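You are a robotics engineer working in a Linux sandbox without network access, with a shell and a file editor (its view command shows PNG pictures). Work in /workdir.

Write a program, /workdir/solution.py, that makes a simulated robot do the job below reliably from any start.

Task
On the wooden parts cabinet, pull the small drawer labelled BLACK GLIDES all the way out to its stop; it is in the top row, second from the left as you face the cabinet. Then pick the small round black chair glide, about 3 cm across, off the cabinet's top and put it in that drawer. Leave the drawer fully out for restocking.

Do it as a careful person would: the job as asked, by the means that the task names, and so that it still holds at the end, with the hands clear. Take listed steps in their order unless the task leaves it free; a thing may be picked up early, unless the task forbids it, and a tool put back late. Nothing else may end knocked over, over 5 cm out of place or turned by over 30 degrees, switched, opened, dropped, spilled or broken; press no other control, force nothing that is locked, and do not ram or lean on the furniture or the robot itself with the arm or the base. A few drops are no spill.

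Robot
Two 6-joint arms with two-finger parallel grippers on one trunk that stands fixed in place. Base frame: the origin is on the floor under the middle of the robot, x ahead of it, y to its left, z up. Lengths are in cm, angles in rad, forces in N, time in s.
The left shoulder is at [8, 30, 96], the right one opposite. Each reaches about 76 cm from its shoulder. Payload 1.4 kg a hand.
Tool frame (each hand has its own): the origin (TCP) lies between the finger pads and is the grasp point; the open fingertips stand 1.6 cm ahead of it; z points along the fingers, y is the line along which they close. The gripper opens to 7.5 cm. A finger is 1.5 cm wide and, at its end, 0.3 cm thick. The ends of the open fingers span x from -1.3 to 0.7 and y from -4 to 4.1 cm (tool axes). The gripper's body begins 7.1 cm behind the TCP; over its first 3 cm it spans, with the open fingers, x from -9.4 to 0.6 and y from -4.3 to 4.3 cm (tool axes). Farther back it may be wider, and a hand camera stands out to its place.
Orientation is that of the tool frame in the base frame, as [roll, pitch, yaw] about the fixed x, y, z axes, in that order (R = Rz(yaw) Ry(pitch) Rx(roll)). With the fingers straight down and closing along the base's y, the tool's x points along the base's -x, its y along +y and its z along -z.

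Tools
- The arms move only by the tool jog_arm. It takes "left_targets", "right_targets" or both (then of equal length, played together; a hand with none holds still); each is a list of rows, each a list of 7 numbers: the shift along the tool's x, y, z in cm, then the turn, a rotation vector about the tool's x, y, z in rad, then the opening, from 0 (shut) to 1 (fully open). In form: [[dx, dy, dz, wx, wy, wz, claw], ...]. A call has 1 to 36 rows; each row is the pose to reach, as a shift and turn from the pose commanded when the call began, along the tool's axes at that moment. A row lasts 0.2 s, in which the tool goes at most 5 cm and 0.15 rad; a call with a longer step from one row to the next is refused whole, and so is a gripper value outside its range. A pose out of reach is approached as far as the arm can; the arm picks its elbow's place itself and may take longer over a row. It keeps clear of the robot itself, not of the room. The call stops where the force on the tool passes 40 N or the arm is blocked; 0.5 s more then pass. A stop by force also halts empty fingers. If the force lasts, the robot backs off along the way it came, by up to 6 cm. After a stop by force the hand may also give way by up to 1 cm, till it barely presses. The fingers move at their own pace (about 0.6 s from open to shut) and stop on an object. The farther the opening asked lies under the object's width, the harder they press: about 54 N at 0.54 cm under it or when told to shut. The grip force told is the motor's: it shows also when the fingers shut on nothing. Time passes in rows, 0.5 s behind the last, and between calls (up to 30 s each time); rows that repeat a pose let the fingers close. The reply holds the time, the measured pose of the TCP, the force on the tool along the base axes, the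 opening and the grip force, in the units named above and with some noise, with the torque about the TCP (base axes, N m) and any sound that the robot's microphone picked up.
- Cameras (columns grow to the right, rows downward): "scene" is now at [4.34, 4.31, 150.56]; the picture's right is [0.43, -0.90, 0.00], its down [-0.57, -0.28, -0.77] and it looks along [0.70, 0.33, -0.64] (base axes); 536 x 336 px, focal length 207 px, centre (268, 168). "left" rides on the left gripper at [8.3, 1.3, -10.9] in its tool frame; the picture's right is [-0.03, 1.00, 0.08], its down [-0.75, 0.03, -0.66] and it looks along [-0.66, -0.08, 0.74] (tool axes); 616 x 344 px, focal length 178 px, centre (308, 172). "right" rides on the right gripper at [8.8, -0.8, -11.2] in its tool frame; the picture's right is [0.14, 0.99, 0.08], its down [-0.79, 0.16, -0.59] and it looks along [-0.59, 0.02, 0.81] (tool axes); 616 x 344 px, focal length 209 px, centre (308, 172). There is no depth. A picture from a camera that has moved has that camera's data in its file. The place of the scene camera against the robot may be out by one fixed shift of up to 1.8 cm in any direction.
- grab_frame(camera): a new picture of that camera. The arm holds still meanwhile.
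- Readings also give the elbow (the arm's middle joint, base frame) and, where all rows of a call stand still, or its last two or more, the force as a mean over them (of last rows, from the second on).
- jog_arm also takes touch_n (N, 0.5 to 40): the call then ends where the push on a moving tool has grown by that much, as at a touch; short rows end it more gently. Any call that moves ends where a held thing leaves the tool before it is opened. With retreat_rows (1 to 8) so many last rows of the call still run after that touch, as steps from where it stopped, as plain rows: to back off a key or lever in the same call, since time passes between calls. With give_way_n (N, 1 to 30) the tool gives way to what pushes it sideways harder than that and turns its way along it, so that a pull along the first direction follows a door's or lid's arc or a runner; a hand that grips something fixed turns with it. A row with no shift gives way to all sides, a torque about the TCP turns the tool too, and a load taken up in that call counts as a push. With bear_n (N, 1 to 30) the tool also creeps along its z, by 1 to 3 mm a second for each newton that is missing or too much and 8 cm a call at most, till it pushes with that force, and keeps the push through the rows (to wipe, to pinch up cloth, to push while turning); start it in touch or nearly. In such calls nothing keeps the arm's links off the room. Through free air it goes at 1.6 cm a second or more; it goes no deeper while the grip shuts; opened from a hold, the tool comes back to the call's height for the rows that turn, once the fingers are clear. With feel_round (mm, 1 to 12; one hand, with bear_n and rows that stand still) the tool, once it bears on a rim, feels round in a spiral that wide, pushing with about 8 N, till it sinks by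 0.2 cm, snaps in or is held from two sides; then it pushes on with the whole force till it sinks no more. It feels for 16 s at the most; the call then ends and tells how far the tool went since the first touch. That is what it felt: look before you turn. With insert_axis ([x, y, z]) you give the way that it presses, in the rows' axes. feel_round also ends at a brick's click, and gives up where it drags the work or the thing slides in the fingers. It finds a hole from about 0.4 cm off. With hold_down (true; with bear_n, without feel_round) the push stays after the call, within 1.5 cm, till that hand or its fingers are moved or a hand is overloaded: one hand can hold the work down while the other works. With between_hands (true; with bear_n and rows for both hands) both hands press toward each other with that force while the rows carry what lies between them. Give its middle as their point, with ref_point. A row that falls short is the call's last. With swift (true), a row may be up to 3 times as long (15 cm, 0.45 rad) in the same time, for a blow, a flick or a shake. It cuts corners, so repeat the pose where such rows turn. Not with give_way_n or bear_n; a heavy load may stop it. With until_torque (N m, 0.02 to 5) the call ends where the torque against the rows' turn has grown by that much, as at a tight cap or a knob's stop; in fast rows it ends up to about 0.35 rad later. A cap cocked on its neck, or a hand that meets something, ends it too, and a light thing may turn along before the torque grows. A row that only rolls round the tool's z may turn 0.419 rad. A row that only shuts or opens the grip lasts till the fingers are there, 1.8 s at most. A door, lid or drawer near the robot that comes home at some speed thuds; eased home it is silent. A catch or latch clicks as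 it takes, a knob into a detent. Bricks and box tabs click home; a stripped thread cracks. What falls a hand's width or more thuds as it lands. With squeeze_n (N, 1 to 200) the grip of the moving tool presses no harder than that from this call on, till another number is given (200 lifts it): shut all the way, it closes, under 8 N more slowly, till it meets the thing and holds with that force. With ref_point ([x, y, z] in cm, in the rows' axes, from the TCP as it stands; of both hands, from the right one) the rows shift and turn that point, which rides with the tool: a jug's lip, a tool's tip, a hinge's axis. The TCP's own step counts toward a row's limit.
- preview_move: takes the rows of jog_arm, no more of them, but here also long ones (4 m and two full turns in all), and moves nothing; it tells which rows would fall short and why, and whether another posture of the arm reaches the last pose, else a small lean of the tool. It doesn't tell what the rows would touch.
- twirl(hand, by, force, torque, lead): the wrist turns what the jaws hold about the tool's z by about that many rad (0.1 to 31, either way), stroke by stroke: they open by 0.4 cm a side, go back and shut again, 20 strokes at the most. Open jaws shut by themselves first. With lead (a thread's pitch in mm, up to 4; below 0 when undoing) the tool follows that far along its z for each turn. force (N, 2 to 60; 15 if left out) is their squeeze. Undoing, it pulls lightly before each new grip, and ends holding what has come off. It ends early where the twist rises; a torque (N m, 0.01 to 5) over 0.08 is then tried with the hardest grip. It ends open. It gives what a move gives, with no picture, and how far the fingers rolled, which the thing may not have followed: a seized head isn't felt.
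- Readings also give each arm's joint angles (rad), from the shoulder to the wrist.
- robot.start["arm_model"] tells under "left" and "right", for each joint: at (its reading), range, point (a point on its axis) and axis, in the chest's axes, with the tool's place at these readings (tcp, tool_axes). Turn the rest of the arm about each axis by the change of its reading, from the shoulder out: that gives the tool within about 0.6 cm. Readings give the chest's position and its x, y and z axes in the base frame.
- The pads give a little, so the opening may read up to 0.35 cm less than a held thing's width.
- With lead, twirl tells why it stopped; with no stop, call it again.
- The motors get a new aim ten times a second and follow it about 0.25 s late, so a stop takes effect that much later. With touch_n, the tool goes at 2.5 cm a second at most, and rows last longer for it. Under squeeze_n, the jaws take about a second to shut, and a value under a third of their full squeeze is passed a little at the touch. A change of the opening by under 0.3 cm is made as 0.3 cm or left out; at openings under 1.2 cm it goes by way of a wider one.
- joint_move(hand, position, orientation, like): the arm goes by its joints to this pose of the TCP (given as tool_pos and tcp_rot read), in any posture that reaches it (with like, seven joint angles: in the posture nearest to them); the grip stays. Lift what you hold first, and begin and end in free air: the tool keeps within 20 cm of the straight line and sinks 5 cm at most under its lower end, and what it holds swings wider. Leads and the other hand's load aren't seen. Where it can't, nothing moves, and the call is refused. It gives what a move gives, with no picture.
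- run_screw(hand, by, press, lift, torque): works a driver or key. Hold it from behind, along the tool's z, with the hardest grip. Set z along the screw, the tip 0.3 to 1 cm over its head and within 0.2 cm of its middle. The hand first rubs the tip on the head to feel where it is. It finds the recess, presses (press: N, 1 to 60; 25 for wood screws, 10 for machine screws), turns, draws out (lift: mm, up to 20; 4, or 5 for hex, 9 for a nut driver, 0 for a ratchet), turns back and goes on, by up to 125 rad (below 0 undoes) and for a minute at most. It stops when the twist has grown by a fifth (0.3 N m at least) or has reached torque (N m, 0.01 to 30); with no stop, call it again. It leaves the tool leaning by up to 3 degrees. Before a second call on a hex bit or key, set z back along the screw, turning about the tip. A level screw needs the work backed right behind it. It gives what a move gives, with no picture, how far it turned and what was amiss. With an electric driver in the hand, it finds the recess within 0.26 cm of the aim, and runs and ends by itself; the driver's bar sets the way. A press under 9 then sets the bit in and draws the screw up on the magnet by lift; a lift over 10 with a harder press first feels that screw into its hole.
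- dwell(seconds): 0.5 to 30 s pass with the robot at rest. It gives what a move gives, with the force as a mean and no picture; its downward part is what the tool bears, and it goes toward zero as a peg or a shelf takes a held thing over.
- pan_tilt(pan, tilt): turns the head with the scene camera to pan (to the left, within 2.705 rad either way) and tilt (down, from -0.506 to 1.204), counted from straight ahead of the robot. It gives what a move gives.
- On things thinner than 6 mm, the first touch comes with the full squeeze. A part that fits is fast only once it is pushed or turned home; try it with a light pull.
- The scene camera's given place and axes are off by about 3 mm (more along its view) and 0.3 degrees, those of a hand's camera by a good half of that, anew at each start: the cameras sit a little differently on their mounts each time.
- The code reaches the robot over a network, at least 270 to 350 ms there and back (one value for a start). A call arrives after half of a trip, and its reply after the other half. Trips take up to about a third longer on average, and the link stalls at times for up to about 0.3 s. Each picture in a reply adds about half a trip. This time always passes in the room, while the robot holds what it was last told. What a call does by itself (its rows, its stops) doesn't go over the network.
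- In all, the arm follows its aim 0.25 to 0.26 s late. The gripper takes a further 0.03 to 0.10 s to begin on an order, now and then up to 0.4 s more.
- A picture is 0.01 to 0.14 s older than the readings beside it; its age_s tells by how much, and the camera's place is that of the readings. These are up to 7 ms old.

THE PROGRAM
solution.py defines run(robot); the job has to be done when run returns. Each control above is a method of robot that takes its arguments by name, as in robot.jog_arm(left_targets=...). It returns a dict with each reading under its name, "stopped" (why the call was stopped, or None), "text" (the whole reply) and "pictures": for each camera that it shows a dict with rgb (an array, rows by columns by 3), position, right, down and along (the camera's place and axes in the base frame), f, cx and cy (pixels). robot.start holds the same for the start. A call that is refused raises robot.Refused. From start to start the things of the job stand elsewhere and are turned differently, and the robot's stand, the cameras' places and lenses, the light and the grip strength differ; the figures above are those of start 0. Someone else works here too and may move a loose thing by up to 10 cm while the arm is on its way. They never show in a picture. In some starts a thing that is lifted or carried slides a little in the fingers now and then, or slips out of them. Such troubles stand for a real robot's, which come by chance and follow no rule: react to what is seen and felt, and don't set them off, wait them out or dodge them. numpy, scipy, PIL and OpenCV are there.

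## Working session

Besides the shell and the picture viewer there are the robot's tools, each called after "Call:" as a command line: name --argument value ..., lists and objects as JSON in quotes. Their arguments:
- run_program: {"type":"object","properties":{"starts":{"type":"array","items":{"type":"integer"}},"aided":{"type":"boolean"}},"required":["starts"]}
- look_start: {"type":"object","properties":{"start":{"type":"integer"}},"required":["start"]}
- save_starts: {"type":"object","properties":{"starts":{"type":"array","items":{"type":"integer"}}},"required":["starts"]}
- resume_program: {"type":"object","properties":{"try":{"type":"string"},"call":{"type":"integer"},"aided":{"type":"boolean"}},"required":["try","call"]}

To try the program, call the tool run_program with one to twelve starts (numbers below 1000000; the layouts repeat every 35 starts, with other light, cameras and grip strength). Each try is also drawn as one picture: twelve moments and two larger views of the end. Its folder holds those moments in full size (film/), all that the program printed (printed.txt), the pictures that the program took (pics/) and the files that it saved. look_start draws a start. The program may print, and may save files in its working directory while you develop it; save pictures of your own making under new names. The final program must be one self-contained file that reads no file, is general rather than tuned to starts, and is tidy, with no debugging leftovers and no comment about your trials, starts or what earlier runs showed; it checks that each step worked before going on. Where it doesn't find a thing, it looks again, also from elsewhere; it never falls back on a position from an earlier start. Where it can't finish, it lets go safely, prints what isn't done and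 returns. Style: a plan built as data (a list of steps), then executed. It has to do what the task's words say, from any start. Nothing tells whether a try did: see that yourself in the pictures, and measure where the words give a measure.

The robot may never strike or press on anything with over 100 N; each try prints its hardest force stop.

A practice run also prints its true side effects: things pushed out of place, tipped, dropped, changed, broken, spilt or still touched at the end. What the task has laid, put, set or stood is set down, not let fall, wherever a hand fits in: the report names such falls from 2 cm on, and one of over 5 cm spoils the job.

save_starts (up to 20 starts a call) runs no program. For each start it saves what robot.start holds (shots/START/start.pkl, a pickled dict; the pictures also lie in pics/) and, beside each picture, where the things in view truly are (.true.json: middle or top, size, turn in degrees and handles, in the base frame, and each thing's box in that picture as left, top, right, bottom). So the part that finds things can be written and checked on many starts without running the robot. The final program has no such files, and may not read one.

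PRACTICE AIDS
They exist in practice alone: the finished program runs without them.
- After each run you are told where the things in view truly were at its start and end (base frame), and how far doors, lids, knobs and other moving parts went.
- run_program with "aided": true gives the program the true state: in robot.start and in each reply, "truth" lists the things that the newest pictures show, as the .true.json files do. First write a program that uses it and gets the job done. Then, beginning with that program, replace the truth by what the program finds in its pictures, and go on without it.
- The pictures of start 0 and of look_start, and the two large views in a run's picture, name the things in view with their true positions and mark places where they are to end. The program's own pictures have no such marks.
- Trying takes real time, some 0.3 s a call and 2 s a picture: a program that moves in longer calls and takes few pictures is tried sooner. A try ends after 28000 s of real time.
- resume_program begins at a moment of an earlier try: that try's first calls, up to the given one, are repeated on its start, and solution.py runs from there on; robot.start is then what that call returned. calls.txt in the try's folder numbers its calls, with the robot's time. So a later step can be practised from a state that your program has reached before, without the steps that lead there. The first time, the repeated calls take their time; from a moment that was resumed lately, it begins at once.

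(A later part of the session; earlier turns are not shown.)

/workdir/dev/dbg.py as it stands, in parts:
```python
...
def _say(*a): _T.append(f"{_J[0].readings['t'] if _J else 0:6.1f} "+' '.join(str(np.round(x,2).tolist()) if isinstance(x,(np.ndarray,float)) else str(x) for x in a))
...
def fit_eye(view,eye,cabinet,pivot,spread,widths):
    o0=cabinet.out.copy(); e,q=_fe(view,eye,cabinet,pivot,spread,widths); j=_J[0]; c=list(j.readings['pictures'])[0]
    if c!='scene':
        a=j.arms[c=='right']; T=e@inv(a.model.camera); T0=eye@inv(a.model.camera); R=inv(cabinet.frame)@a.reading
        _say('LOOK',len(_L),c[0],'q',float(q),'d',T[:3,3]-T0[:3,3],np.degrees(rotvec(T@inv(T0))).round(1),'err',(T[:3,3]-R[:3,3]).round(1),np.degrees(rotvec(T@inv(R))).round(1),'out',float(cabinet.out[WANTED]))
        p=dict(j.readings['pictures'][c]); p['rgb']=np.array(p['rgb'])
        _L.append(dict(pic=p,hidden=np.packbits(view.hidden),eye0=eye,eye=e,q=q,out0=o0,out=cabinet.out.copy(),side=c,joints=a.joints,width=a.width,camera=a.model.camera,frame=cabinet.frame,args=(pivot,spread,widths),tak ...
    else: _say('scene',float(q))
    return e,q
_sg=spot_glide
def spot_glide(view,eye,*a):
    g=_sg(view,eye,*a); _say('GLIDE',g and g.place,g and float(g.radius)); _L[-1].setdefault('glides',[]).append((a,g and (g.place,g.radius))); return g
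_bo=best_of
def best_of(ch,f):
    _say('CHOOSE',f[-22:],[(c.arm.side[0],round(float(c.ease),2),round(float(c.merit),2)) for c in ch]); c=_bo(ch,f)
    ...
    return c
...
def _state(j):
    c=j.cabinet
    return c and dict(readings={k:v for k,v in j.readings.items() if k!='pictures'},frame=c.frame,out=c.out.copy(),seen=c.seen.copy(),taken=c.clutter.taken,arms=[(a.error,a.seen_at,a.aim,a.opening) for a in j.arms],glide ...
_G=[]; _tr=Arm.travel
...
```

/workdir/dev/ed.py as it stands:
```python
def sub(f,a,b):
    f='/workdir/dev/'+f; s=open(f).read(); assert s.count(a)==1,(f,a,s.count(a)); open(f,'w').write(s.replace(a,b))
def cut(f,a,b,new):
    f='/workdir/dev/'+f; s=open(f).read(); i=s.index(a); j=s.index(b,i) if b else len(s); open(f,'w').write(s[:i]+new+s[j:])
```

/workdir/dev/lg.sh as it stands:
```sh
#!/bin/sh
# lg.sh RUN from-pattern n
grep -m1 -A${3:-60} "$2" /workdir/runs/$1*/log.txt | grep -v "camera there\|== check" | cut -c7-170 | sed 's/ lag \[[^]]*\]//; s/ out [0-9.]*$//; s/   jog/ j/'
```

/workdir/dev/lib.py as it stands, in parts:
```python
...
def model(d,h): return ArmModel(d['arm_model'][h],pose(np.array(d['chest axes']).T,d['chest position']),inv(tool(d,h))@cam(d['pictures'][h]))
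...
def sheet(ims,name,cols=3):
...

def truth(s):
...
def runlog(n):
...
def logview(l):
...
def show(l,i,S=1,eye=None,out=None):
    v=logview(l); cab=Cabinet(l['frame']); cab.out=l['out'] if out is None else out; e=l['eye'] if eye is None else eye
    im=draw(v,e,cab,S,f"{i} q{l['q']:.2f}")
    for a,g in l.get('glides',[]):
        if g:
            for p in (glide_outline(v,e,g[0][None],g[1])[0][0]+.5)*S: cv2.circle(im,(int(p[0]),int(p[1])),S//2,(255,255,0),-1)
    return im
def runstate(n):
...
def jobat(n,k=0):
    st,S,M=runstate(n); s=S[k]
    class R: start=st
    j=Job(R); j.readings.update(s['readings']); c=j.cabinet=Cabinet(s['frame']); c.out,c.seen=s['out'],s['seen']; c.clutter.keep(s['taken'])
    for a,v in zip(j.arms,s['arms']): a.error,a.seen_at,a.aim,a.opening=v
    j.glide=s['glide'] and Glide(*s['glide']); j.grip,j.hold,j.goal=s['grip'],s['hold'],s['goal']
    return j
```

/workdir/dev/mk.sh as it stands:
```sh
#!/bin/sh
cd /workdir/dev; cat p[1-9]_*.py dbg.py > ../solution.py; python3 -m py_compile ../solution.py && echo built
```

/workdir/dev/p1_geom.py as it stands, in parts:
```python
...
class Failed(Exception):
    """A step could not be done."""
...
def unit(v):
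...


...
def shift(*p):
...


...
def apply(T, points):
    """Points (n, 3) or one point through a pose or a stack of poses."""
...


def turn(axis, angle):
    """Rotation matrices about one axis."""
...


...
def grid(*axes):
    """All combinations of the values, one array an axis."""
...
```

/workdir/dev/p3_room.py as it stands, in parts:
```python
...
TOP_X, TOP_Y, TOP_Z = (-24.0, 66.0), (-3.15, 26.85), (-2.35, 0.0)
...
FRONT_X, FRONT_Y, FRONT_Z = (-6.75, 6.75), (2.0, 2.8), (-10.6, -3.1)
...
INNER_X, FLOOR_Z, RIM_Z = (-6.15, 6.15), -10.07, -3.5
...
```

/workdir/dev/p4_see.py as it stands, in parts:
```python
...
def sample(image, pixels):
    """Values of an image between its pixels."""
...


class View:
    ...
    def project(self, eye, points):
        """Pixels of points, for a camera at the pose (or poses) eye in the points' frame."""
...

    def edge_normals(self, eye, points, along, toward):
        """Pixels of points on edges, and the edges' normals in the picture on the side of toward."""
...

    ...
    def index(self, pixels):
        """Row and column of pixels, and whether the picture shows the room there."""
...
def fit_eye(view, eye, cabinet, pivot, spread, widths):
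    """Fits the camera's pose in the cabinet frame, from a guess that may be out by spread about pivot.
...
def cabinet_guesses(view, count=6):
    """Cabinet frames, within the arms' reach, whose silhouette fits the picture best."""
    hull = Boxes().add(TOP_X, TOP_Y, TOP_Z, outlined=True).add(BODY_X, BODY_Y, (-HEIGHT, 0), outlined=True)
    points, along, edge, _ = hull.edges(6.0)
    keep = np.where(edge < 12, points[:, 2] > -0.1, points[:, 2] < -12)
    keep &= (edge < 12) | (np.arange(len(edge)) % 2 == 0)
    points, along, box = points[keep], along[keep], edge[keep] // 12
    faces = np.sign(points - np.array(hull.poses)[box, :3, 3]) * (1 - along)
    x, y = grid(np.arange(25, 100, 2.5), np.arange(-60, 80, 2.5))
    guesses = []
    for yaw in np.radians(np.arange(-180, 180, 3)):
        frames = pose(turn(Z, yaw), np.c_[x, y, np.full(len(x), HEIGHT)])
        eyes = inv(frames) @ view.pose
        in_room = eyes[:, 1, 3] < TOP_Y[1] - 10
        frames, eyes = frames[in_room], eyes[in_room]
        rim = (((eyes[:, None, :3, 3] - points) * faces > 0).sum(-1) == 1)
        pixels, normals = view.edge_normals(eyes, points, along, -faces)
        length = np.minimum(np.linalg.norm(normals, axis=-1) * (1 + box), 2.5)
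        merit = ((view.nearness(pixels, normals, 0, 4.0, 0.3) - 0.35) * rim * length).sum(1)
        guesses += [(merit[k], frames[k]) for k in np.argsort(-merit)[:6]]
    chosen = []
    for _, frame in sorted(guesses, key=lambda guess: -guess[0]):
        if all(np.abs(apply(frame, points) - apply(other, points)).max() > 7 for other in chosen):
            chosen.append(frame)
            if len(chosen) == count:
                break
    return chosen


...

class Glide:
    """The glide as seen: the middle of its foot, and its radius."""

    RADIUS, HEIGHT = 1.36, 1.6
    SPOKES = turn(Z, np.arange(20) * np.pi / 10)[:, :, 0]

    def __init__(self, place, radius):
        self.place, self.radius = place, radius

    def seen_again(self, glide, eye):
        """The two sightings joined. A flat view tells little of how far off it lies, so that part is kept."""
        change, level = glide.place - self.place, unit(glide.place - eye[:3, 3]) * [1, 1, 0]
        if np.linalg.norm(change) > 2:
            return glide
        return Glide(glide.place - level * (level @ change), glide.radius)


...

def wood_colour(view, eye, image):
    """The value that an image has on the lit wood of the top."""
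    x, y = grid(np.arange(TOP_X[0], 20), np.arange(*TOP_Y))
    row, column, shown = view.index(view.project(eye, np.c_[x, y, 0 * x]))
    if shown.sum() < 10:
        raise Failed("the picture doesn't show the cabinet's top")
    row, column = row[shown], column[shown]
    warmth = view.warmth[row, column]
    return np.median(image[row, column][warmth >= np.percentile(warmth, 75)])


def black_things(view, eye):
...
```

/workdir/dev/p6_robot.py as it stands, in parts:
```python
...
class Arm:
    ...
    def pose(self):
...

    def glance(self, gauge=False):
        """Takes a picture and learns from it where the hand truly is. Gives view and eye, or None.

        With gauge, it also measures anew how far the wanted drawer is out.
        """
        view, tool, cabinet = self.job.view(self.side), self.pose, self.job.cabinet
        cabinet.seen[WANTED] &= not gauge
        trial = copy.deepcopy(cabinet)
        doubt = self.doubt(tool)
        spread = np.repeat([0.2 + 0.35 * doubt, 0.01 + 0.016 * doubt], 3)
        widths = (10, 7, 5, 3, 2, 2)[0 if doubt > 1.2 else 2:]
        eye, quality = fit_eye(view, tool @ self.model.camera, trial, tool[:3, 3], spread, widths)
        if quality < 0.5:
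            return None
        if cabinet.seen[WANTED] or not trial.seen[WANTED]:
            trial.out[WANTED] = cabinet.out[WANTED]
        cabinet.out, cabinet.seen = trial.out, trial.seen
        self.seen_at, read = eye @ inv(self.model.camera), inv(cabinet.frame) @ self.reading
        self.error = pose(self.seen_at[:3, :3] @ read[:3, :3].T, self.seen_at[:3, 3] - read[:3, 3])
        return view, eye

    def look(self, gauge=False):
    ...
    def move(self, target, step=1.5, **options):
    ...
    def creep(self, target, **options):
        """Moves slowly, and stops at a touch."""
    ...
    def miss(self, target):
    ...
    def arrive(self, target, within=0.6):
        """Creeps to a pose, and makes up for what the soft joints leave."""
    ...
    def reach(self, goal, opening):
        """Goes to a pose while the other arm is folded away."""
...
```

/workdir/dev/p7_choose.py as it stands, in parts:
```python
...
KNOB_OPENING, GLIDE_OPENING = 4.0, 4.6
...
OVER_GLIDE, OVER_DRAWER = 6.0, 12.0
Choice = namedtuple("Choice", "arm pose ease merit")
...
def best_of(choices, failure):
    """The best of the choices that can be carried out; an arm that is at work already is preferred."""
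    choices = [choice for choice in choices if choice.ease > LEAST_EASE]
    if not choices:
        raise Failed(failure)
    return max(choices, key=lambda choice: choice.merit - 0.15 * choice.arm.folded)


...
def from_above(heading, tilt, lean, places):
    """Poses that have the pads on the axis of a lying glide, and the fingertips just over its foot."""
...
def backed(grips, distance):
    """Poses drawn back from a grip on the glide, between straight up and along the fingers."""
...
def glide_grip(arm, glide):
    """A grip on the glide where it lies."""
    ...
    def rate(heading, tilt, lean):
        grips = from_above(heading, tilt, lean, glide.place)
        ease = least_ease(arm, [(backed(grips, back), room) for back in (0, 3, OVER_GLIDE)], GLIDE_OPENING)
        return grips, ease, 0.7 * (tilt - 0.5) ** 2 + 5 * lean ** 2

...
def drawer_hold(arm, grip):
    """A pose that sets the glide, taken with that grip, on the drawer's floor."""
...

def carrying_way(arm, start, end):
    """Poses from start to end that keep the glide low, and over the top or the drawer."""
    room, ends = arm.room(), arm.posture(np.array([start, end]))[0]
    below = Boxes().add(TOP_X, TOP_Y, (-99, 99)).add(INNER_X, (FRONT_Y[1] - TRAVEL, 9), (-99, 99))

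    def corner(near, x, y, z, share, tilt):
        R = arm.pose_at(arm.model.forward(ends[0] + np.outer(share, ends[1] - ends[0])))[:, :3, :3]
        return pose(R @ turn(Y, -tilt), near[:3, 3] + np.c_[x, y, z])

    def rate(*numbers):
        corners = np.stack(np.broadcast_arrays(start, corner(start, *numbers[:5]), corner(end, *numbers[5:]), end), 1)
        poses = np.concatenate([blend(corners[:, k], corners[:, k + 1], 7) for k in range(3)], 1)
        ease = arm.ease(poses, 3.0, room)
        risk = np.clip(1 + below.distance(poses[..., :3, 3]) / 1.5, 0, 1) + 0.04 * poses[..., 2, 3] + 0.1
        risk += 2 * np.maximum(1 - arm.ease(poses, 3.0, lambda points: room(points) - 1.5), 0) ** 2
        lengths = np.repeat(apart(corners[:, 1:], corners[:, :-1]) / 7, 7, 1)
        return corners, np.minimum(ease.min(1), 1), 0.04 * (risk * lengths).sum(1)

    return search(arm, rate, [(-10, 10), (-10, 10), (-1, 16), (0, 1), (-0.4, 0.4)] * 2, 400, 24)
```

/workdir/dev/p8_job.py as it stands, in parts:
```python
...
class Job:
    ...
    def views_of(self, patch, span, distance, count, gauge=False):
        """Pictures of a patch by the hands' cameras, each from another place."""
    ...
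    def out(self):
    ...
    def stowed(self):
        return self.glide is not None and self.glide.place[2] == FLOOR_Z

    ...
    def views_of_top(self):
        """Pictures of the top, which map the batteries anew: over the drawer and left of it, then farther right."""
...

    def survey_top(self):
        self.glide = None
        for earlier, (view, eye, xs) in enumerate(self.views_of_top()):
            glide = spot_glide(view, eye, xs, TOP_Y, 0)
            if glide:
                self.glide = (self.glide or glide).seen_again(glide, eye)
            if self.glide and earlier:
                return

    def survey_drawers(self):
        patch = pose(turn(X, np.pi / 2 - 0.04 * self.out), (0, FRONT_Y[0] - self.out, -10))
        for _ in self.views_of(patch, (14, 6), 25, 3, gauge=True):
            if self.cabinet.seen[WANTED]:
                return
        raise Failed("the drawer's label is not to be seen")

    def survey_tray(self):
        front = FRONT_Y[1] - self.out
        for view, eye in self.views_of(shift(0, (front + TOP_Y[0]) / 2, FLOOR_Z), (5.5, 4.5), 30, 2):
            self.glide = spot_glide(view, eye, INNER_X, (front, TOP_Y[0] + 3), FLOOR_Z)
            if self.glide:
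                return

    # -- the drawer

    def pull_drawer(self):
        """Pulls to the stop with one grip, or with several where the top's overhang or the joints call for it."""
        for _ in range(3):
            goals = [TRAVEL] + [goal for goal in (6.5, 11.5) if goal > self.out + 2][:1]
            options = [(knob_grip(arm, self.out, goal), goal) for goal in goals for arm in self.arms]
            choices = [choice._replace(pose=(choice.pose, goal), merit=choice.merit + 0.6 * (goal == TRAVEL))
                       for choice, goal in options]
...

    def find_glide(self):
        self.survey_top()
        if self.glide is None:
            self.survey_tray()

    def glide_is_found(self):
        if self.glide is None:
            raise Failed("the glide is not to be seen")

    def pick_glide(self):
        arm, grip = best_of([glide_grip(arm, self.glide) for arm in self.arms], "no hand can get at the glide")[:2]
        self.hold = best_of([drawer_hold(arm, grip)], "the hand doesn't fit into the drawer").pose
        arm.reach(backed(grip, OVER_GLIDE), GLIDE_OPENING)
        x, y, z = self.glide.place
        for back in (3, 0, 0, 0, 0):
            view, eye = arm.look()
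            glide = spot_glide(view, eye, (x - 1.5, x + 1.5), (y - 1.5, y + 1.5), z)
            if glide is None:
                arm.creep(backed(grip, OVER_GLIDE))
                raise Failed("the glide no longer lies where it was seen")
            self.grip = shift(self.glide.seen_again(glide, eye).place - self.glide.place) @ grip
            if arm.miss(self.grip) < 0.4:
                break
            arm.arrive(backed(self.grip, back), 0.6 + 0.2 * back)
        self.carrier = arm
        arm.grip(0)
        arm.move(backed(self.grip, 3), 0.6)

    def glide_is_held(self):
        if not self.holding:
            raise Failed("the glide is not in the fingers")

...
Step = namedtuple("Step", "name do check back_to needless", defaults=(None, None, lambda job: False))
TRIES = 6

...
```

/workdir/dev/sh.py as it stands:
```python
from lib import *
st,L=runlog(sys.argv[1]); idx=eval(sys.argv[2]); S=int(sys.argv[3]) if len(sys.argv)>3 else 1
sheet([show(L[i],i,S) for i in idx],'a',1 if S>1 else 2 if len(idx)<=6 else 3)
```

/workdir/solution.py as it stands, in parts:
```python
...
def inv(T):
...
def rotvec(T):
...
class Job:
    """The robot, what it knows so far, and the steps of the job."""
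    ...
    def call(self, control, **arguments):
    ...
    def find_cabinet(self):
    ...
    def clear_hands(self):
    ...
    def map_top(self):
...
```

View /workdir/pics/a.png

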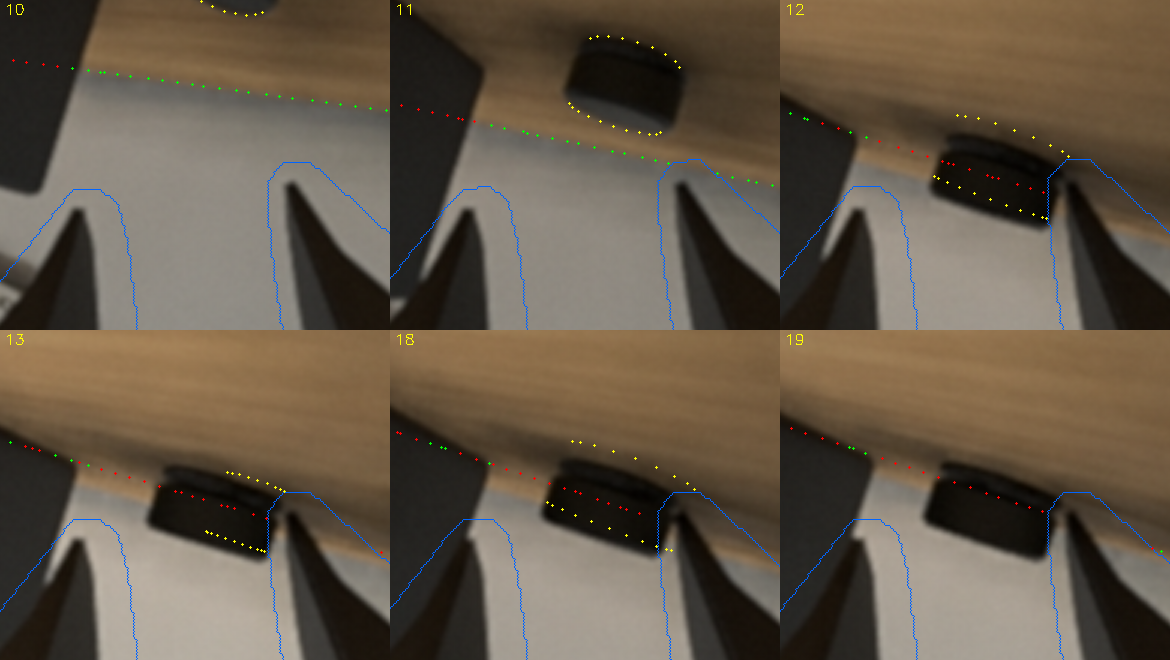

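```bash
cd /workdir/dev && python3 - <<'E'
from ed import *
cut('p4_see.py',"class Glide:","def wood_colour",'''GLIDE_RADIUS, GLIDE_HEIGHT = 1.36, 1.6
SPOKES = turn(Z, np.arange(20) * np.pi / 10)[:, :, 0]


def glide_outline(view, eye, places, size):
    """Pixels round the outlines of glides that stand at these places, and their outward normals."""
    toward = eye[:3, 3] - places[:, None]
    flanks = unit(np.cross(toward, Z)) * np.repeat([1, -1], 4)[:, None]
    spokes = np.broadcast_to(SPOKES, (len(places), *SPOKES.shape))
    rim = 0.9 * GLIDE_RADIUS * spokes + GLIDE_HEIGHT * Z * ((toward * spokes).sum(-1, keepdims=True) < GLIDE_RADIUS)
    sides = GLIDE_RADIUS * flanks + GLIDE_HEIGHT * np.outer(np.tile(np.linspace(0.4, 0.8, 4), 2), Z)
    points = places[:, None] + np.reshape(size, (-1, 1, 1)) * np.hstack([rim, sides])
    along = np.hstack([np.cross(spokes, Z), Z + 0 * flanks])
    pixels, normals = view.edge_normals(eye, points, along, points - places[:, None] - GLIDE_HEIGHT / 2 * Z)
    return pixels, unit(normals)


def glide_merit(view, eye, places, size, reach):
    """How much each place looks like a black disc on a lighter ground, from 0 to 1."""
    pixels, normals = glide_outline(view, eye, places, size)
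    middle = pixels.mean(1, keepdims=True)
    outside, inside = (sample(view.red, pixels + side * reach * normals) for side in (1, -1))
    core = sample(view.red, (pixels + middle) / 2)
    step = np.clip(2 * (outside - np.maximum(inside, core)) / (outside + 10), 0, None)
    return np.where(view.index(pixels)[2], np.tanh(step), 0.15).mean(1)


def search_glide(view, eye, plane, xs, ys):
    """The middle of the glide's foot, looked for on a patch of a plane, or None."""
    x, y = grid(np.arange(*xs, 0.3), np.arange(*ys, 0.3))
    places = apply(plane, np.c_[x, y, 0 * x])
    row, column, shown = view.index(view.project(eye, places + GLIDE_HEIGHT / 2 * Z))
    places = places[shown & black_things(view, eye)[row, column]]
    if not len(places):
        return None
    scale = view.f / np.linalg.norm(places.mean(0) - eye[:3, 3])
    merits = glide_merit(view, eye, places, 1, 1 + 0.3 * scale)
    if merits.max() < 0.45:
        return None
    place, axes = places[merits.argmax()], plane[:3, :2].T
    change = anneal(lambda tries, reach: glide_merit(view, eye, place + tries[:, :2] @ axes, 1 + tries[:, 2], reach),
                    np.array([0.3, 0.3, 0.1]), (2.5, 2, 1.5, 1.2, 1.2), 300)
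    return place + change[:2] @ axes


def spot_glide(view, eye, xs, ys, z):
    """The glide on a level patch, or None."""
    return search_glide(view, eye, shift(z * Z), xs, ys)


def track_glide(view, eye, place):
    """The glide near a known place, or None. The place is corrected only across the line of sight."""
    ray = unit(place - eye[:3, 3])
    across = unit(np.cross(eye[:3, 1], ray))
    return search_glide(view, eye, pose(np.array([across, np.cross(ray, across), ray]).T, place), *[(-1.5, 1.6)] * 2)


''')
sub('p7_choose.py',"from_above(heading, tilt, lean, glide.place)","from_above(heading, tilt, lean, glide)")
sub('p7_choose.py',"0.15 * choice.arm.folded","0.35 * choice.arm.folded")
sub('p7_choose.py','''def carrying_way(''','''def transfer(arm, glide):
    """A grip on the glide together with the hold that sets it into the drawer."""
    grip = glide_grip(arm, glide)
    hold = drawer_hold(arm, grip.pose)
    return Choice(arm, (grip.pose, hold.pose), min(grip.ease, hold.ease), grip.merit + hold.merit)


def carrying_way(''')
sub('p8_job.py',"self.glide.place[2] == FLOOR_Z","self.glide[2] < RIM_Z")
cut('p8_job.py',"    def survey_top(self):","    def survey_drawers",'''    def survey_top(self):
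        """Looks for the glide until two pictures agree on its place."""
        self.glide = None
        for view, eye, xs in self.views_of_top():
            glide = spot_glide(view, eye, xs, TOP_Y, 0)
            if glide is None:
                continue
            if self.glide is not None and np.linalg.norm(glide - self.glide) < 1.2:
                self.glide = (glide + self.glide) / 2
                return
            self.glide = glide

''')
sub('p8_job.py',"            if self.glide:\n","            if self.stowed:\n")
cut('p8_job.py',"    def pick_glide(self):","    def glide_is_held",'''    def pick_glide(self):
        choices = [transfer(arm, self.glide) for arm in self.arms]
        arm, (grip, self.hold) = best_of(choices, "no hand can bring the glide to the drawer")[:2]
        arm.reach(backed(grip, OVER_GLIDE), GLIDE_OPENING)
        for back in (3, 0, 0, 0):
            glide = track_glide(*(arm.look() if back else arm.picture()), self.glide)
            if glide is None or abs(glide[2]) > 0.8:
                arm.creep(backed(grip, OVER_GLIDE))
                raise Failed("the glide no longer lies where it was seen")
            self.grip = shift(glide - self.glide) @ grip
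            if arm.miss(self.grip) < 0.35:
                break
            arm.arrive(backed(self.grip, back), 0.7 + 0.2 * back)
        self.carrier = arm
        arm.grip(0)
        arm.move(backed(self.grip, 3), 0.6)

''')
sub('p8_job.py',"TRIES = 6","TRIES = 8")
sub('p6_robot.py','''    def glance(self, gauge=False):''','''    def picture(self):
        """A view of the hand's camera, and the camera's pose."""
        return self.job.view(self.side), self.pose @ self.model.camera

    def glance(self, gauge=False):''')
sub('p6_robot.py',"view, tool, cabinet = self.job.view(self.side), self.pose, self.job.cabinet","(view, eye), tool, cabinet = self.picture(), self.pose, self.job.cabinet")
sub('p6_robot.py',"fit_eye(view, tool @ self.model.camera, trial","fit_eye(view, eye, trial")
cut('dbg.py',"_sg=spot_glide","_bo=best_of",'''_sg=search_glide; _V=[None]
def search_glide(view,eye,*a):
    g=_sg(view,eye,*a)
    if view is not _V[0]:
        j=_J[0]; p=dict(j.readings['pictures'][_L[-1]['side']]); p['rgb']=np.array(p['rgb']); _L.append(dict(_L[-1],pic=p,hidden=np.packbits(view.hidden),eye=eye,eye0=eye,q=0,glides=[]))
    _say('GLIDE',len(_L)-1,g); _L[-1].setdefault('glides',[]).append((a,g)); return g
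''')
sub('dbg.py',"    o0=cabinet.out.copy();","    _V[0]=view; o0=cabinet.out.copy();")
sub('dbg.py',"    return c\ndef","    if isinstance(c.pose,tuple) and np.ndim(c.pose[1])==2: T=c.pose[1]; _T[-1]+=f' hold {T[:3,3].round(1).tolist()} z{T[:3,2].round(2).tolist()}'\n    return c\ndef") if False else None
sub('lib.py',"        if g:\n            for p in (glide_outline(v,e,g[0][None],g[1])","        if g is not None:\n            for p in (glide_outline(v,e,np.array(g[0] if isinstance(g,tuple) else g)[None],1)")
E
cat > t25.py <<'E'
from lib import *
for run,idx,g0 in (('015_start2',(8,9,10,11,12,13),(-6.7,12.8,0)),('011_start0',(5,6,7,8,9),(-19.7,10.6,0))):
  st,L=runlog(run)
  for k,i in enumerate(idx):
    l=L[i]; v=logview(l); old=anneal
    def anneal(*a):
        global S; S=old(*a); return S
    g=spot_glide(v,l['eye'],(-24,13),TOP_Y,0) if k<2 else track_glide(v,l['eye' if k==2 else 'eye0'],np.array(g0)); anneal=old
    print(i,g.round(2),(1+S[2]).round(2))
E
python3 t25.py; ./lg.sh 015_start3 "== find the glide" 200 | grep "CHOOSE\|GLIDE\|FAIL"; ./mk.sh
```

```text
 GLIDE [-13.33,7.81,0] 1.09
 GLIDE [8.88,19.48,0] 1.54
 CHOOSE d can get at the glide [('l',-2.15,-10.99),('r',-1.11,-7.04)]
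 FAILED 0 no hand can get at the glide
 GLIDE [4.7,21.48,0] 0.83
 GLIDE [-13.38,7.84,0] 1.1
 CHOOSE d can get at the glide [('l',1.19,0.14),('r',0.16,-2.43)] -> l [-13.8,7.3,2] z[0.41,0.49,-0.77] y[-0.81,0.58,-0.06]
 CHOOSE 't fit into the drawer [('l',1.33,0.21)] -> l [-0.7,-7.2,-7.8] z[0.49,0.18,-0.85] y[-0.06,0.98,0.18]
 GLIDE [-13.2,7.92,0] 1.13
 GLIDE [-13.21,7.82,0] 1.16
 GLIDE [-12.88,8.3,0] 1.3
 CHOOSE free way for the glide [('l',1,-0.71)] -> l [[-14,7,4],[-20,3,3],[1,-9,3],[-1,-8,4]]
 GLIDE [-0.66,-7.1,-10.07] 1.19
builtTraceback (most recent call last):
  File "/workdir/dev/t25.py", line 9, in <module>
    print(i,g.round(2),(1+S[2]).round(2))
                          ^
NameError: name 'S' is not defined
```

```bash
cd /workdir/dev && sed -i 's/^from lib import \*/from lib import *\nimport lib/; s/    g=spot_glide/    lib.anneal=anneal; g=spot_glide/' t25.py && python3 t25.py; python3 sh.py 015_start3 "[5,6,7,8]"
```

```text
8 [-6.61 13.03  0.  ] 0.92
9 [-6.72 12.79  0.  ] 0.94
10 [-6.46 12.58 -0.02] 0.99
11 [-6.42 12.61  0.05] 1.0
12 [-6.27 12.53  0.11] 0.96
13 [-6.07 12.45  0.48] 0.96
5 [-19.67  10.64   0.  ] 0.98
6 [-19.82  10.81   0.  ] 0.96
7 [-19.6   10.37  -0.22] 0.98
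8 [-19.56  10.38  -0.24] 0.98
9 [-19.53  10.36  -0.36] 0.98
```

View /workdir/pics/a.png

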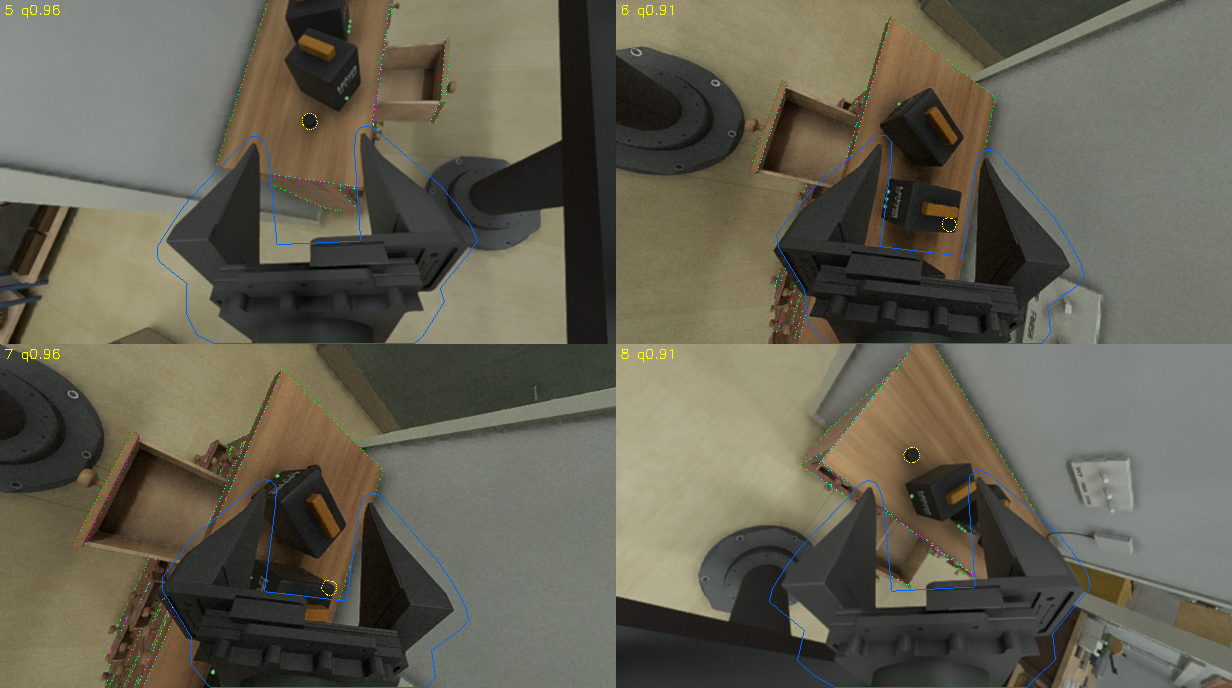

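```bash
cd /workdir/dev && python3 - <<'E'
from ed import *
sub('p4_see.py','"""The middle of the glide\'s foot, looked for on a patch of a plane, or None."""','"""The likeliest place for the middle of the glide\'s foot on a patch of a plane, with its merit."""')
sub('p4_see.py',"    if not len(places):\n        return None\n","    if not len(places):\n        return NO_SIGHTING\n")
sub('p4_see.py',"    if merits.max() < 0.45:\n        return None\n","")
sub('p4_see.py',"    return place + change[:2] @ axes\n","    return Sighting(merits.max(), place + change[:2] @ axes)\n")
sub('p4_see.py',"The glide on a level patch, or None.","The glide on a level patch.")
sub('p4_see.py',"The glide near a known place, or None. The place is corrected","The glide near a known place, which is corrected")
sub('p4_see.py',"[:, :, 0]\n\n\ndef glide_outline","[:, :, 0]\n\nSighting = namedtuple(\"Sighting\", \"merit place\")\nNO_SIGHTING = Sighting(0.0, None)\nLIKELY, SURE = 0.5, 0.7\n\n\ndef glide_outline")
cut('p8_job.py',"    def survey_top(self):","    def survey_drawers",'''    def survey_top(self):
        best = NO_SIGHTING
        for earlier, (view, eye, xs) in enumerate(self.views_of_top()):
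            best = max(best, spot_glide(view, eye, xs, TOP_Y, 0), key=lambda sighting: sighting.merit)
            if earlier and best.merit > SURE:
                break
        return best

''')
cut('p8_job.py',"    def survey_tray(self):","    # -- the drawer",'''    def survey_tray(self):
        best, front = NO_SIGHTING, FRONT_Y[1] - self.out
        for view, eye in self.views_of(shift(0, (front + TOP_Y[0]) / 2, FLOOR_Z), (5.5, 4.5), 30, 3):
            sighting = spot_glide(view, eye, INNER_X, (front, TOP_Y[0] + 6), FLOOR_Z)
            best = max(best, sighting, key=lambda sighting: sighting.merit)
            if best.merit > SURE:
                break
        return best

''')
cut('p8_job.py',"    def find_glide(self):","    def glide_is_found",'''    def find_glide(self):
        self.glide, best = None, self.survey_top()
        if best.merit <= SURE:
            best = max(best, self.survey_tray(), key=lambda sighting: sighting.merit)
        if best.merit > LIKELY:
            self.glide = best.place

''')
sub('p8_job.py','''        self.survey_tray()
        if not self.stowed:
            raise Failed("the glide is not to be seen in the drawer")
''','''        merit, place = self.survey_tray()
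        if merit < LIKELY:
            raise Failed("the glide is not to be seen in the drawer")
        self.glide = place
''')
sub('p8_job.py',"            glide = track_glide(","            merit, glide = track_glide(")
sub('p8_job.py',"if glide is None or abs(glide[2]) > 0.8:","if merit < 0.8 * LIKELY or abs(glide[2]) > 0.8:")
sub('dbg.py',"_say('GLIDE',len(_L)-1,g); _L[-1].setdefault('glides',[]).append((a,g))","_say('GLIDE',len(_L)-1,g[1],float(g[0])); _L[-1].setdefault('glides',[]).append((a,g[1]))")
sub('dbg.py',"glide=j.glide and (j.glide.place,j.glide.radius)","glide=j.glide")
sub('lib.py',"j.glide=s['glide'] and Glide(*s['glide'])","j.glide=s['glide']")
E
./mk.sh
```

```text
built
```

Call:
run_program --starts '[2,5,6,7]'

```text
start 2: the program ran to its end; ended at 251 s after 109 calls; force stops 0; side effects: none; picture: runs/016_start2/film.png
truly, at the start (base frame, cm): black glides drawer middle [73.5, 5.3, 88.3], slid to 2.57 (shut 0.0, open 16.4); felt glide middle [62.5, 9.4, 97.1], turned 25.0 degrees; white glides drawer middle [66.3, 17.5, 88.3], slid to 0.0 (shut 0.0, open 16.4); beech plugs ten drawer middle [66.3, 17.5, 79.8], slid to 0.0 (shut 0.0, open 16.4); beech keys sixty drawer middle [66.3, 17.5, 71.3], slid to 0.0 (shut 0.0, open 16.4); beech shims six drawer middle [66.3, 17.5, 62.8], slid to 0.0 (shut 0.0, open 16.4); six millimetre beech shim middle [66.9, 18.2, 61.1], turned -53.0 degrees; beech plugs twelve drawer middle [75.4, 6.9, 79.8], slid to 0.0 (shut 0.0, open 16.4); speaker battery middle [77.5, -9.7, 101.4], turned -46.0 degrees
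truly, at the end (base frame, cm): black glides drawer middle [63.0, -3.8, 88.3], slid to 16.4 (shut 0.0, open 16.4); felt glide middle [62.8, -6.1, 87.0], turned 26.0 degrees; cab a top [63.8, -3.1, 86.3], turned -49.0 degrees
truly, parts that move: black glides drawer slides from 0 (shut) to 164 (open) mm: 25.7 at the start, 25.7 to 164 on the way, 164 at the end; white glides drawer slides from 0 (shut) to 164 (open) mm: 0 at the start, 0 to 0 on the way, 0 at the end; beech plugs ten drawer slides from 0 (shut) to 164 (open) mm: 0 at the start, 0 to 0 on the way, 0 at the end; beech keys sixty drawer slides from 0 (shut) to 164 (open) mm: 0 at the start, 0 to 0 on the way, 0 at the end; beech shims six drawer slides from 0 (shut) to 164 (open) mm: 0 at the start, 0 to 0 on the way, 0 at the end; beech plugs twelve drawer slides from 0 (shut) to 164 (open) mm: 0 at the start, 0 to 0 on the way, 0 at the end; brown glides drawer slides from 0 (shut) to 164 (open) mm: 0 at the start, 0 to 0 on the way, 0 at the end; beech plugs fourteen drawer slides from 0 (shut) to 164 (open) mm: 0 at the start, 0 to 0 on the way, 0 at the end
pick the glide up: the glide no longer lies where it was seen
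pick the glide up: the right hand was held up 1.6 cm from its aim
Done: the glide lies in the drawer, and the drawer is fully out.

start 5: the program ran to its end; ended at 224 s after 74 calls; force stops 0; side effects: glide black is still touched; picture: runs/016_start5/film.png
truly, at the start (base frame, cm): black glides drawer middle [59.4, 16.3, 86.6], slid to 3.03 (shut 0.0, open 16.4); felt glide middle [41.1, 19.4, 95.5], turned 34.0 degrees; white glides drawer middle [45.7, 20.7, 86.6], slid to 0.0 (shut 0.0, open 16.4); speaker battery middle [52.0, 13.9, 99.8], turned -40.0 degrees; beech plugs ten drawer middle [45.7, 20.7, 78.1], slid to 0.0 (shut 0.0, open 16.4); speaker battery middle [64.1, 15.4, 99.8], turned -2.0 degrees; beech plugs twelve drawer middle [59.7, 19.3, 78.1], slid to 0.0 (shut 0.0, open 16.4); beech keys sixty drawer middle [45.7, 20.7, 69.6], slid to 0.0 (shut 0.0, open 16.4); brown glides drawer middle [73.6, 18.0, 86.6], slid to 0.0 (shut 0.0, open 16.4); beech keys seventy drawer middle [59.7, 19.3, 69.6], slid to 0.0 (shut 0.0, open 16.4); speaker battery middle [77.1, 14.2, 99.8], turned -5.0 degrees; beech shims six drawer middle [45.7, 20.7, 61.1], slid to 0.0 (shut 0.0, open 16.4); beech plugs fourteen drawer middle [73.6, 18.0, 78.1], slid to 0.0 (shut 0.0, open 16.4); six millimetre beech shim middle [45.7, 21.6, 59.4], turned -9.0 degrees
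truly, at the end (base frame, cm): black glides drawer middle [58.1, 3.0, 86.6], slid to 16.4 (shut 0.0, open 16.4); felt glide middle [58.5, 0.6, 94.3], turned -15.0 degrees; cab a top [58.2, 4.0, 84.6], turned -5.0 degrees; speaker battery middle [52.0, 13.9, 99.8], turned -40.0 degrees; speaker battery middle [64.1, 15.4, 99.8], turned -2.0 degrees; speaker battery middle [77.1, 14.2, 99.8], turned -5.0 degrees; brown glides drawer middle [73.6, 18.0, 86.6], slid to 0.0 (shut 0.0, open 16.4); beech plugs ten drawer middle [45.7, 20.7, 78.1], slid to 0.0 (shut 0.0, open 16.4); beech keys sixty drawer middle [45.7, 20.7, 69.6], slid to 0.0 (shut 0.0, open 16.4); workshop light switch middle [75.9, 31.2, 115.4], turned to 60.0 degrees (shut 0.0, open 60.0); beech shims six drawer middle [45.7, 20.7, 61.1], slid to 0.0 (shut 0.0, open 16.4); finishing room light switch middle [81.4, 30.6, 115.4], turned to 60.0 degrees (shut 0.0, open 60.0)
truly, parts that move: black glides drawer slides from 0 (shut) to 164 (open) mm: 30.3 at the start, 30.3 to 164 on the way, 164 at the end; white glides drawer slides from 0 (shut) to 164 (open) mm: 0 at the start, 0 to 0 on the way, 0 at the end; beech plugs ten drawer slides from 0 (shut) to 164 (open) mm: 0 at the start, 0 to 0 on the way, 0 at the end; beech plugs twelve drawer slides from 0 (shut) to 164 (open) mm: 0 at the start, 0 to 0 on the way, 0 at the end; beech keys sixty drawer slides from 0 (shut) to 164 (open) mm: 0 at the start, 0 to 0 on the way, 0 at the end; brown glides drawer slides from 0 (shut) to 164 (open) mm: 0 at the start, 0 to 0 on the way, 0 at the end; beech keys seventy drawer slides from 0 (shut) to 164 (open) mm: 0 at the start, 0 to 0 on the way, 0 at the end; beech shims six drawer slides from 0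 (shut) to 164 (open) mm: 0 at the start, 0 to 0 on the way, 0 at the end
set the glide down in it: the right hand was held up 1.4 cm from its aim
carry the glide to the drawer: there is no free way for the glide
carry the glide to the drawer: there is no free way for the glide
carry the glide to the drawer: there is no free way for the glide
carry the glide to the drawer: there is no free way for the glide
carry the glide to the drawer: there is no free way for the glide
carry the glide to the drawer: there is no free way for the glide
carry the glide to the drawer: there is no free way for the glide
carry the glide to the drawer: there is no free way for the glide
Not done: carry the glide to the drawer; set the glide down in it; leave the drawer fully out; take the hands away.
The arms stay where they are: there is no free way for the glide

start 6: the program ran to its end; ended at 192 s after 76 calls; force stops 0; side effects: none; picture: runs/016_start6/film.png
truly, at the start (base frame, cm): black glides drawer middle [59.0, 0.4, 88.0], slid to 3.0 (shut 0.0, open 16.4); felt glide middle [54.6, 8.8, 97.0], turned 96.0 degrees; speaker battery middle [49.1, -26.0, 101.2], turned -94.0 degrees; thirty millimetre beech knob middle [51.3, -41.1, 70.5], turned -97.0 degrees; beige glides drawer middle [59.0, -41.7, 88.0], slid to 0.0 (shut 0.0, open 16.4); beech keys forty drawer middle [59.0, -41.7, 79.5], slid to 0.0 (shut 0.0, open 16.4); battery charger middle [57.9, -47.5, 99.2], turned -94.0 degrees; beech knobs thirty drawer middle [56.1, -41.5, 71.0], slid to 2.92 (shut 0.0, open 16.4); grey glides drawer middle [60.0, -27.7, 88.0], slid to 0.0 (shut 0.0, open 16.4); white glides drawer middle [59.9, 14.4, 88.0], slid to 3.1 (shut 0.0, open 16.4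); thirty millimetre beech knob middle [57.1, -41.6, 70.5], turned -99.0 degrees; beech plugs sixteen drawer middle [60.0, -27.7, 79.5], slid to 0.0 (shut 0.0, open 16.4); beech plugs eight drawer middle [58.0, -55.7, 88.0], slid to 0.0 (shut 0.0, open 16.4); speaker battery middle [50.0, -13.0, 101.2], turned -91.0 degrees; battery charger power switch middle [57.5, -53.6, 101.3], turned to 0.0 degrees (shut 0.0, open 90.0); beech keys fifty drawer middle [58.0, -55.7, 79.5], slid to 0.0 (shut 0.0, open 16.4)
truly, at the end (base frame, cm): black glides drawer middle [45.6, 1.3, 88.0], slid to 16.4 (shut 0.0, open 16.4); felt glide middle [41.7, 0.8, 86.9], turned 11.0 degrees; cab a top [46.6, 1.3, 86.0], turned -94.0 degrees; speaker battery middle [49.1, -26.0, 101.2], turned -94.0 degrees; speaker battery middle [50.0, -13.0, 101.2], turned -91.0 degrees; battery charger middle [57.9, -47.5, 99.2], turned -94.0 degrees; grey glides drawer middle [60.0, -27.7, 88.0], slid to 0.0 (shut 0.0, open 16.4)
truly, parts that move: black glides drawer slides from 0 (shut) to 164 (open) mm: 30 at the start, 30 to 164 on the way, 164 at the end; beige glides drawer slides from 0 (shut) to 164 (open) mm: 0 at the start, 0 to 0 on the way, 0 at the end; beech keys forty drawer slides from 0 (shut) to 164 (open) mm: 0 at the start, 0 to 0 on the way, 0 at the end; beech knobs thirty drawer slides from 0 (shut) to 164 (open) mm: 29.2 at the start, 29.2 to 29.2 on the way, 29.2 at the end; grey glides drawer slides from 0 (shut) to 164 (open) mm: 0 at the start, 0 to 0 on the way, 0 at the end; white glides drawer slides from 0 (shut) to 164 (open) mm: 31 at the start, 31 to 31 on the way, 31 at the end; beech plugs sixteen drawer slides from 0 (shut) to 164 (open) mm: 0 at the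 start, 0 to 0 on the way, 0 at the end; beech plugs eight drawer slides from 0 (shut) to 164 (open) mm: 0 at the start, 0 to 0 on the way, 0 at the end
Done: the glide lies in the drawer, and the drawer is fully out.

start 7: the program ran to its end; ended at 175 s after 68 calls; force stops 0; side effects: none; picture: runs/016_start7/film.png
truly, at the start (base frame, cm): black glides drawer middle [68.7, 2.1, 87.3], slid to 0.0 (shut 0.0, open 16.4); felt glide middle [54.4, 21.4, 96.2], turned -174.0 degrees; white glides drawer middle [67.4, 16.0, 87.3], slid to 0.0 (shut 0.0, open 16.4); speaker battery middle [67.4, -21.7, 100.4], turned -85.0 degrees; grey glides drawer middle [71.3, -25.8, 87.3], slid to 0.0 (shut 0.0, open 16.4); speaker battery middle [61.2, 8.5, 100.4], turned -41.0 degrees; beech plugs ten drawer middle [67.4, 16.0, 78.8], slid to 0.0 (shut 0.0, open 16.4); beech plugs sixteen drawer middle [71.3, -25.8, 78.8], slid to 0.0 (shut 0.0, open 16.4); beige glides drawer middle [72.6, -39.7, 87.3], slid to 0.0 (shut 0.0, open 16.4); brown glides drawer middle [70.0, -11.9, 87.3], slid to 0.0 (shut 0.0, open 16.4); beech keys forty drawer middle [72.6, -39.7, 78.8], slid to 0.0 (shut 0.0, open 16.4); speaker battery middle [66.2, -8.8, 100.4], turned -82.0 degrees; beech keys sixty drawer middle [67.4, 16.0, 70.3], slid to 0.0 (shut 0.0, open 16.4); beech plugs fourteen drawer middle [70.0, -11.9, 78.8], slid to 0.0 (shut 0.0, open 16.4); beech knobs twenty-five drawer middle [71.3, -25.8, 70.3], slid to 0.0 (shut 0.0, open 16.4); battery charger middle [72.5, -45.7, 98.4], turned -85.0 degrees
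truly, at the end (base frame, cm): black glides drawer middle [52.4, 0.6, 87.3], slid to 16.39 (shut 0.0, open 16.4); felt glide middle [48.6, 1.0, 86.1], turned 131.0 degrees; cab a top [53.4, 0.7, 85.3], turned -85.0 degrees
truly, parts that move: black glides drawer slides from 0 (shut) to 164 (open) mm: 0 at the start, 0 to 164 on the way, 163.9 at the end; white glides drawer slides from 0 (shut) to 164 (open) mm: 0 at the start, 0 to 0 on the way, 0 at the end; grey glides drawer slides from 0 (shut) to 164 (open) mm: 0 at the start, 0 to 0 on the way, 0 at the end; beech plugs ten drawer slides from 0 (shut) to 164 (open) mm: 0 at the start, 0 to 0 on the way, 0 at the end; beech plugs sixteen drawer slides from 0 (shut) to 164 (open) mm: 0 at the start, 0 to 0 on the way, 0 at the end; beige glides drawer slides from 0 (shut) to 164 (open) mm: 0 at the start, 0 to 0 on the way, 0 at the end; brown glides drawer slides from 0 (shut) to 164 (open) mm: 0 at the start, 0 to 0 on the way, 0 at the end; beech keys forty drawer slides from 0 (shut) to 164 (open) mm: 0 at the start, 0 to 0 on the way, 0 at the end
Done: the glide lies in the drawer, and the drawer is fully out.
```

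```bash
cd /workdir/dev; ./lg.sh 016_start5 "== pick" 42 | sed 's/ err.*//' | cut -c1-130; grep -B16 "FAILED 1" ../runs/016_start2/log.txt | cut -c7-150 | sed 's/ err.*//'; python3 -c "
from lib import *
d,C,g,B=truth(5); print(g,B)"
```

```text
 == pick the glide up pick_glide
 CHOOSE he glide to the drawer [('l',0.29,-1.2),('r',1.09,0.2)] -> r [-18.9,10,1.9] z[0.36,0.6,-0.72] y[-0.86,0.51,0]
 j l 22  [-30.24,15.83,5.21] F [-0,-0,-1] w 7.5 
 LOOK 11 l q 0.99 d [-0.34,-0.82,0.39] [1.6,0.3,-0.2]
 j l 12  [-37.85,17.15,5.07] F [3,-1,4] w 7.5 
 LOOK 12 l q 0.97 d [-0.32,-0.2,-0.16] [-1.1,-0.3,0]
 j l 12  [-43.58,20.03,4.03] F [2,-1,2] w 7.5 
 j r 3  [-37.96,-40.75,3.9] F [1,1,2] w 4.61 
 j r 36  [-22.92,5.82,11.72] F [-4,-8,-5] w 4.61 
 j r 3  [-20.12,8.16,7.91] F [2,3,2] w 4.61 
 LOOK 13 r q 0.76 d [0.62,-1.06,-0.64] [-1.6,0.3,0.9]
 GLIDE 13 [-18.42,10.31,-0.34] 0.83
 j r 8 T [-19.31,8.51,4.72] F [-4,-9,-2] w 4.61 
 j r 2  [-19.36,8.88,3.9] F [0,-3,0] w 4.61 
 GLIDE 14 [-18.6,10.48,-0.27] 0.83
 j r 6 T [-18.95,9.84,2.22] F [-0,-1,2] w 4.61 
 j r 2  [-18.92,9.94,1.4] F [2,4,4] w 4.61 
 GLIDE 15 [-18.55,10.51,-0.24] 0.83
 j r 3  [-18.86,10.13,1.42] F [1,-0,2] w 2.69 
 j r 6  [-19.41,9.1,2.78] F [-0,-2,-3] w 2.69 
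 == carry the glide to the drawer carry_glide
 CHOOSE free way for the glide [('r',1,-1.01)] -> r [[-19,9,3],[-16,0,12],[-6,-2,14],[1,-8,4]]
 j r 25  [0.7,-7.6,4.65] F [-10,-8,-4] w 2.69 
 == set the glide down in it set_glide_down
 LOOK 16 r q 0.55 d [0.03,-0.65,0.76] [4.4,-3.1,-5]
 j r 10 T [1.1,-7.67,2.87] F [-3,-3,-1] w 2.69 
 j r 2  [0.94,-7.84,0.71] F [5,3,1] w 2.69 
 j r 4  [1.41,-7.66,2.99] F [-8,-6,-3] w 2.69 
 j r 3  [0.88,-7.65,1.4] F [8,5,2] w 2.69 
 j r 3  [1.13,-7.48,3.21] F [-8,-8,-3] w 2.69 
 j r 3  [0.93,-7.71,0.81] F [7,7,2] w 2.69 
 FAILED 0 the right hand was held up 1.4 cm from its aim
 == carry the glide to the drawer carry_glide
 CHOOSE free way for the glide [('r',-2.15,-11.33)]
 FAILED 1 there is no free way for the glide
 == carry the glide to the drawer carry_glide
 CHOOSE free way for the glide [('r',-2.15,-11.32)]
 FAILED 2 there is no free way for the glide
 == carry the glide to the drawer carry_glide
 CHOOSE free way for the glide [('r',-2.15,-11.3)]
 FAILED 3 there is no free way for the glide
 LOOK 10 r q 0.87 d [-1.07,0.53,-0.01] [-0.2,0.3,0.5]
 GLIDE 10 [-10.28,4.13,0] 0.83
 CHOOSE bring its camera there [('l',1,-0.75),('r',0.96,-1.04)] -> r [-25.4,-8.3,13.2] z[0.52,0.66,-0.55] y[0.46,-0.75,-0.47]
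   jog r 10  [-25.26,-8.61,13.88] lag [0.2,-0.3,0.5] F [3,-4,-2] w 7.5 
 LOOK 11 r q 0.9 d [0.2,0.07,-0.1] [-0.9,-0.1,-0.2]
 GLIDE 11 [-10.23,4.18,0] 0.85
 == check glide_is_found
 == pick the glide up pick_glide
 CHOOSE he glide to the drawer [('l',0.27,-1.21),('r',0.87,-0.19)] -> r [-10.2,3.5,1.7] z[-0.01,0.86,-0.51] y[-1,-0.01,0.01]
   jog r 3  [-25.07,-8.45,13.33] lag [0.2,-0.2,0.1] F [-1,2,2] w 4.6 
   jog r 26  [-10.45,0.42,7.64] lag [-0.2,-0.1,0.6] F [-0,1,1] w 4.6 
 LOOK 12 r q 0.96 d [0.63,-0.63,0.17] [1.2,-0.3,-0.1]
 GLIDE 12 [-9.72,4.25,0.11] 0.78
   jog r 8 T [-9.62,2.09,4.93] lag [0.1,-0,0.6] F [-2,-13,-3] w 4.6 
   jog r 2  [-9.78,2.04,3.37] lag [0,-0,-0.5] F [1,5,1] w 4.6 
   jog r 3  [-9.71,2.13,6.02] lag [-0,0.1,1.2] F [-1,-4,-1] w 4.6 
 FAILED 1 the right hand was held up 1.6 cm from its aim
[-18.51385731  10.63773893   0.73         2.9       ] [(-7.1, 6.2, 145.6), (4.8, 8.9, 3.6), (17.8, 9.0, 0.6)]
```

```bash
cd /workdir/dev && cat > sh2.py <<'E'
from lib import *
st,L=runlog(sys.argv[1]); ims=[]
for i in eval(sys.argv[2]): ims+=[show(L[i],i,1,L[i]['eye0'],L[i]['out0']),show(L[i],i)]
sheet(ims,'a',2)
E
python3 sh2.py 016_start5 "[13,16]"; cat p[1-9]_*.py > ../solution.py && cat >> ../solution.py <<'E'

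def run(robot):
    job=Job(robot); job.find_cabinet(); job.clear_hands(); job.map_top()
    a=job.arms[1]; F=job.cabinet.frame[:3,:3]
    g=glide_grip(a,np.array([0.,-11,0])).pose
    a.reach(backed(g,8),4.6); job.call('dwell',seconds=3)
    cmd=a.aim.copy(); T=[str(a.joints)]
    def e(): return f'{(a.reading-cmd)[2,3]:+.2f}'
    def go(d,sh,hold):
        nonlocal cmd
        P=shift(np.outer(np.r_[sh,np.ones(hold)],d*Z))@cmd; ch=inv(cmd)@P
        r=job.call('jog_arm',right_targets=np.c_[ch[:,:3,3],rotvec(ch),np.full(len(P),4.6/7.5)].tolist()); cmd=P[-1]; return r
    D=(-3,3,-1,-1,1,1,-.5,.5,.25,-.25,-.25,.25)
    T.append(str(D))
    for name,f,hold in (('0.5',lambda d:np.linspace(0,1,int(d/.5)+2)[1:],0),('0.12',lambda d:np.linspace(0,1,int(d/.12)+2)[1:],0),('easeout',lambda d:1-np.linspace(1,0,int(d/.25)+6)[1:]**2.5,0),('fast',lambda d:[1],0),('0.5hold10',lambda d:np.linspace(0,1,int(d/.5)+2)[1:],10)):
        s=name
        for d in D: go(d,f(abs(d)),hold); s+=' '+e()
        T.append(s)
    open('log.txt','w').write('\n'.join(T)+'\n')
E
```

```text
(no output)
```

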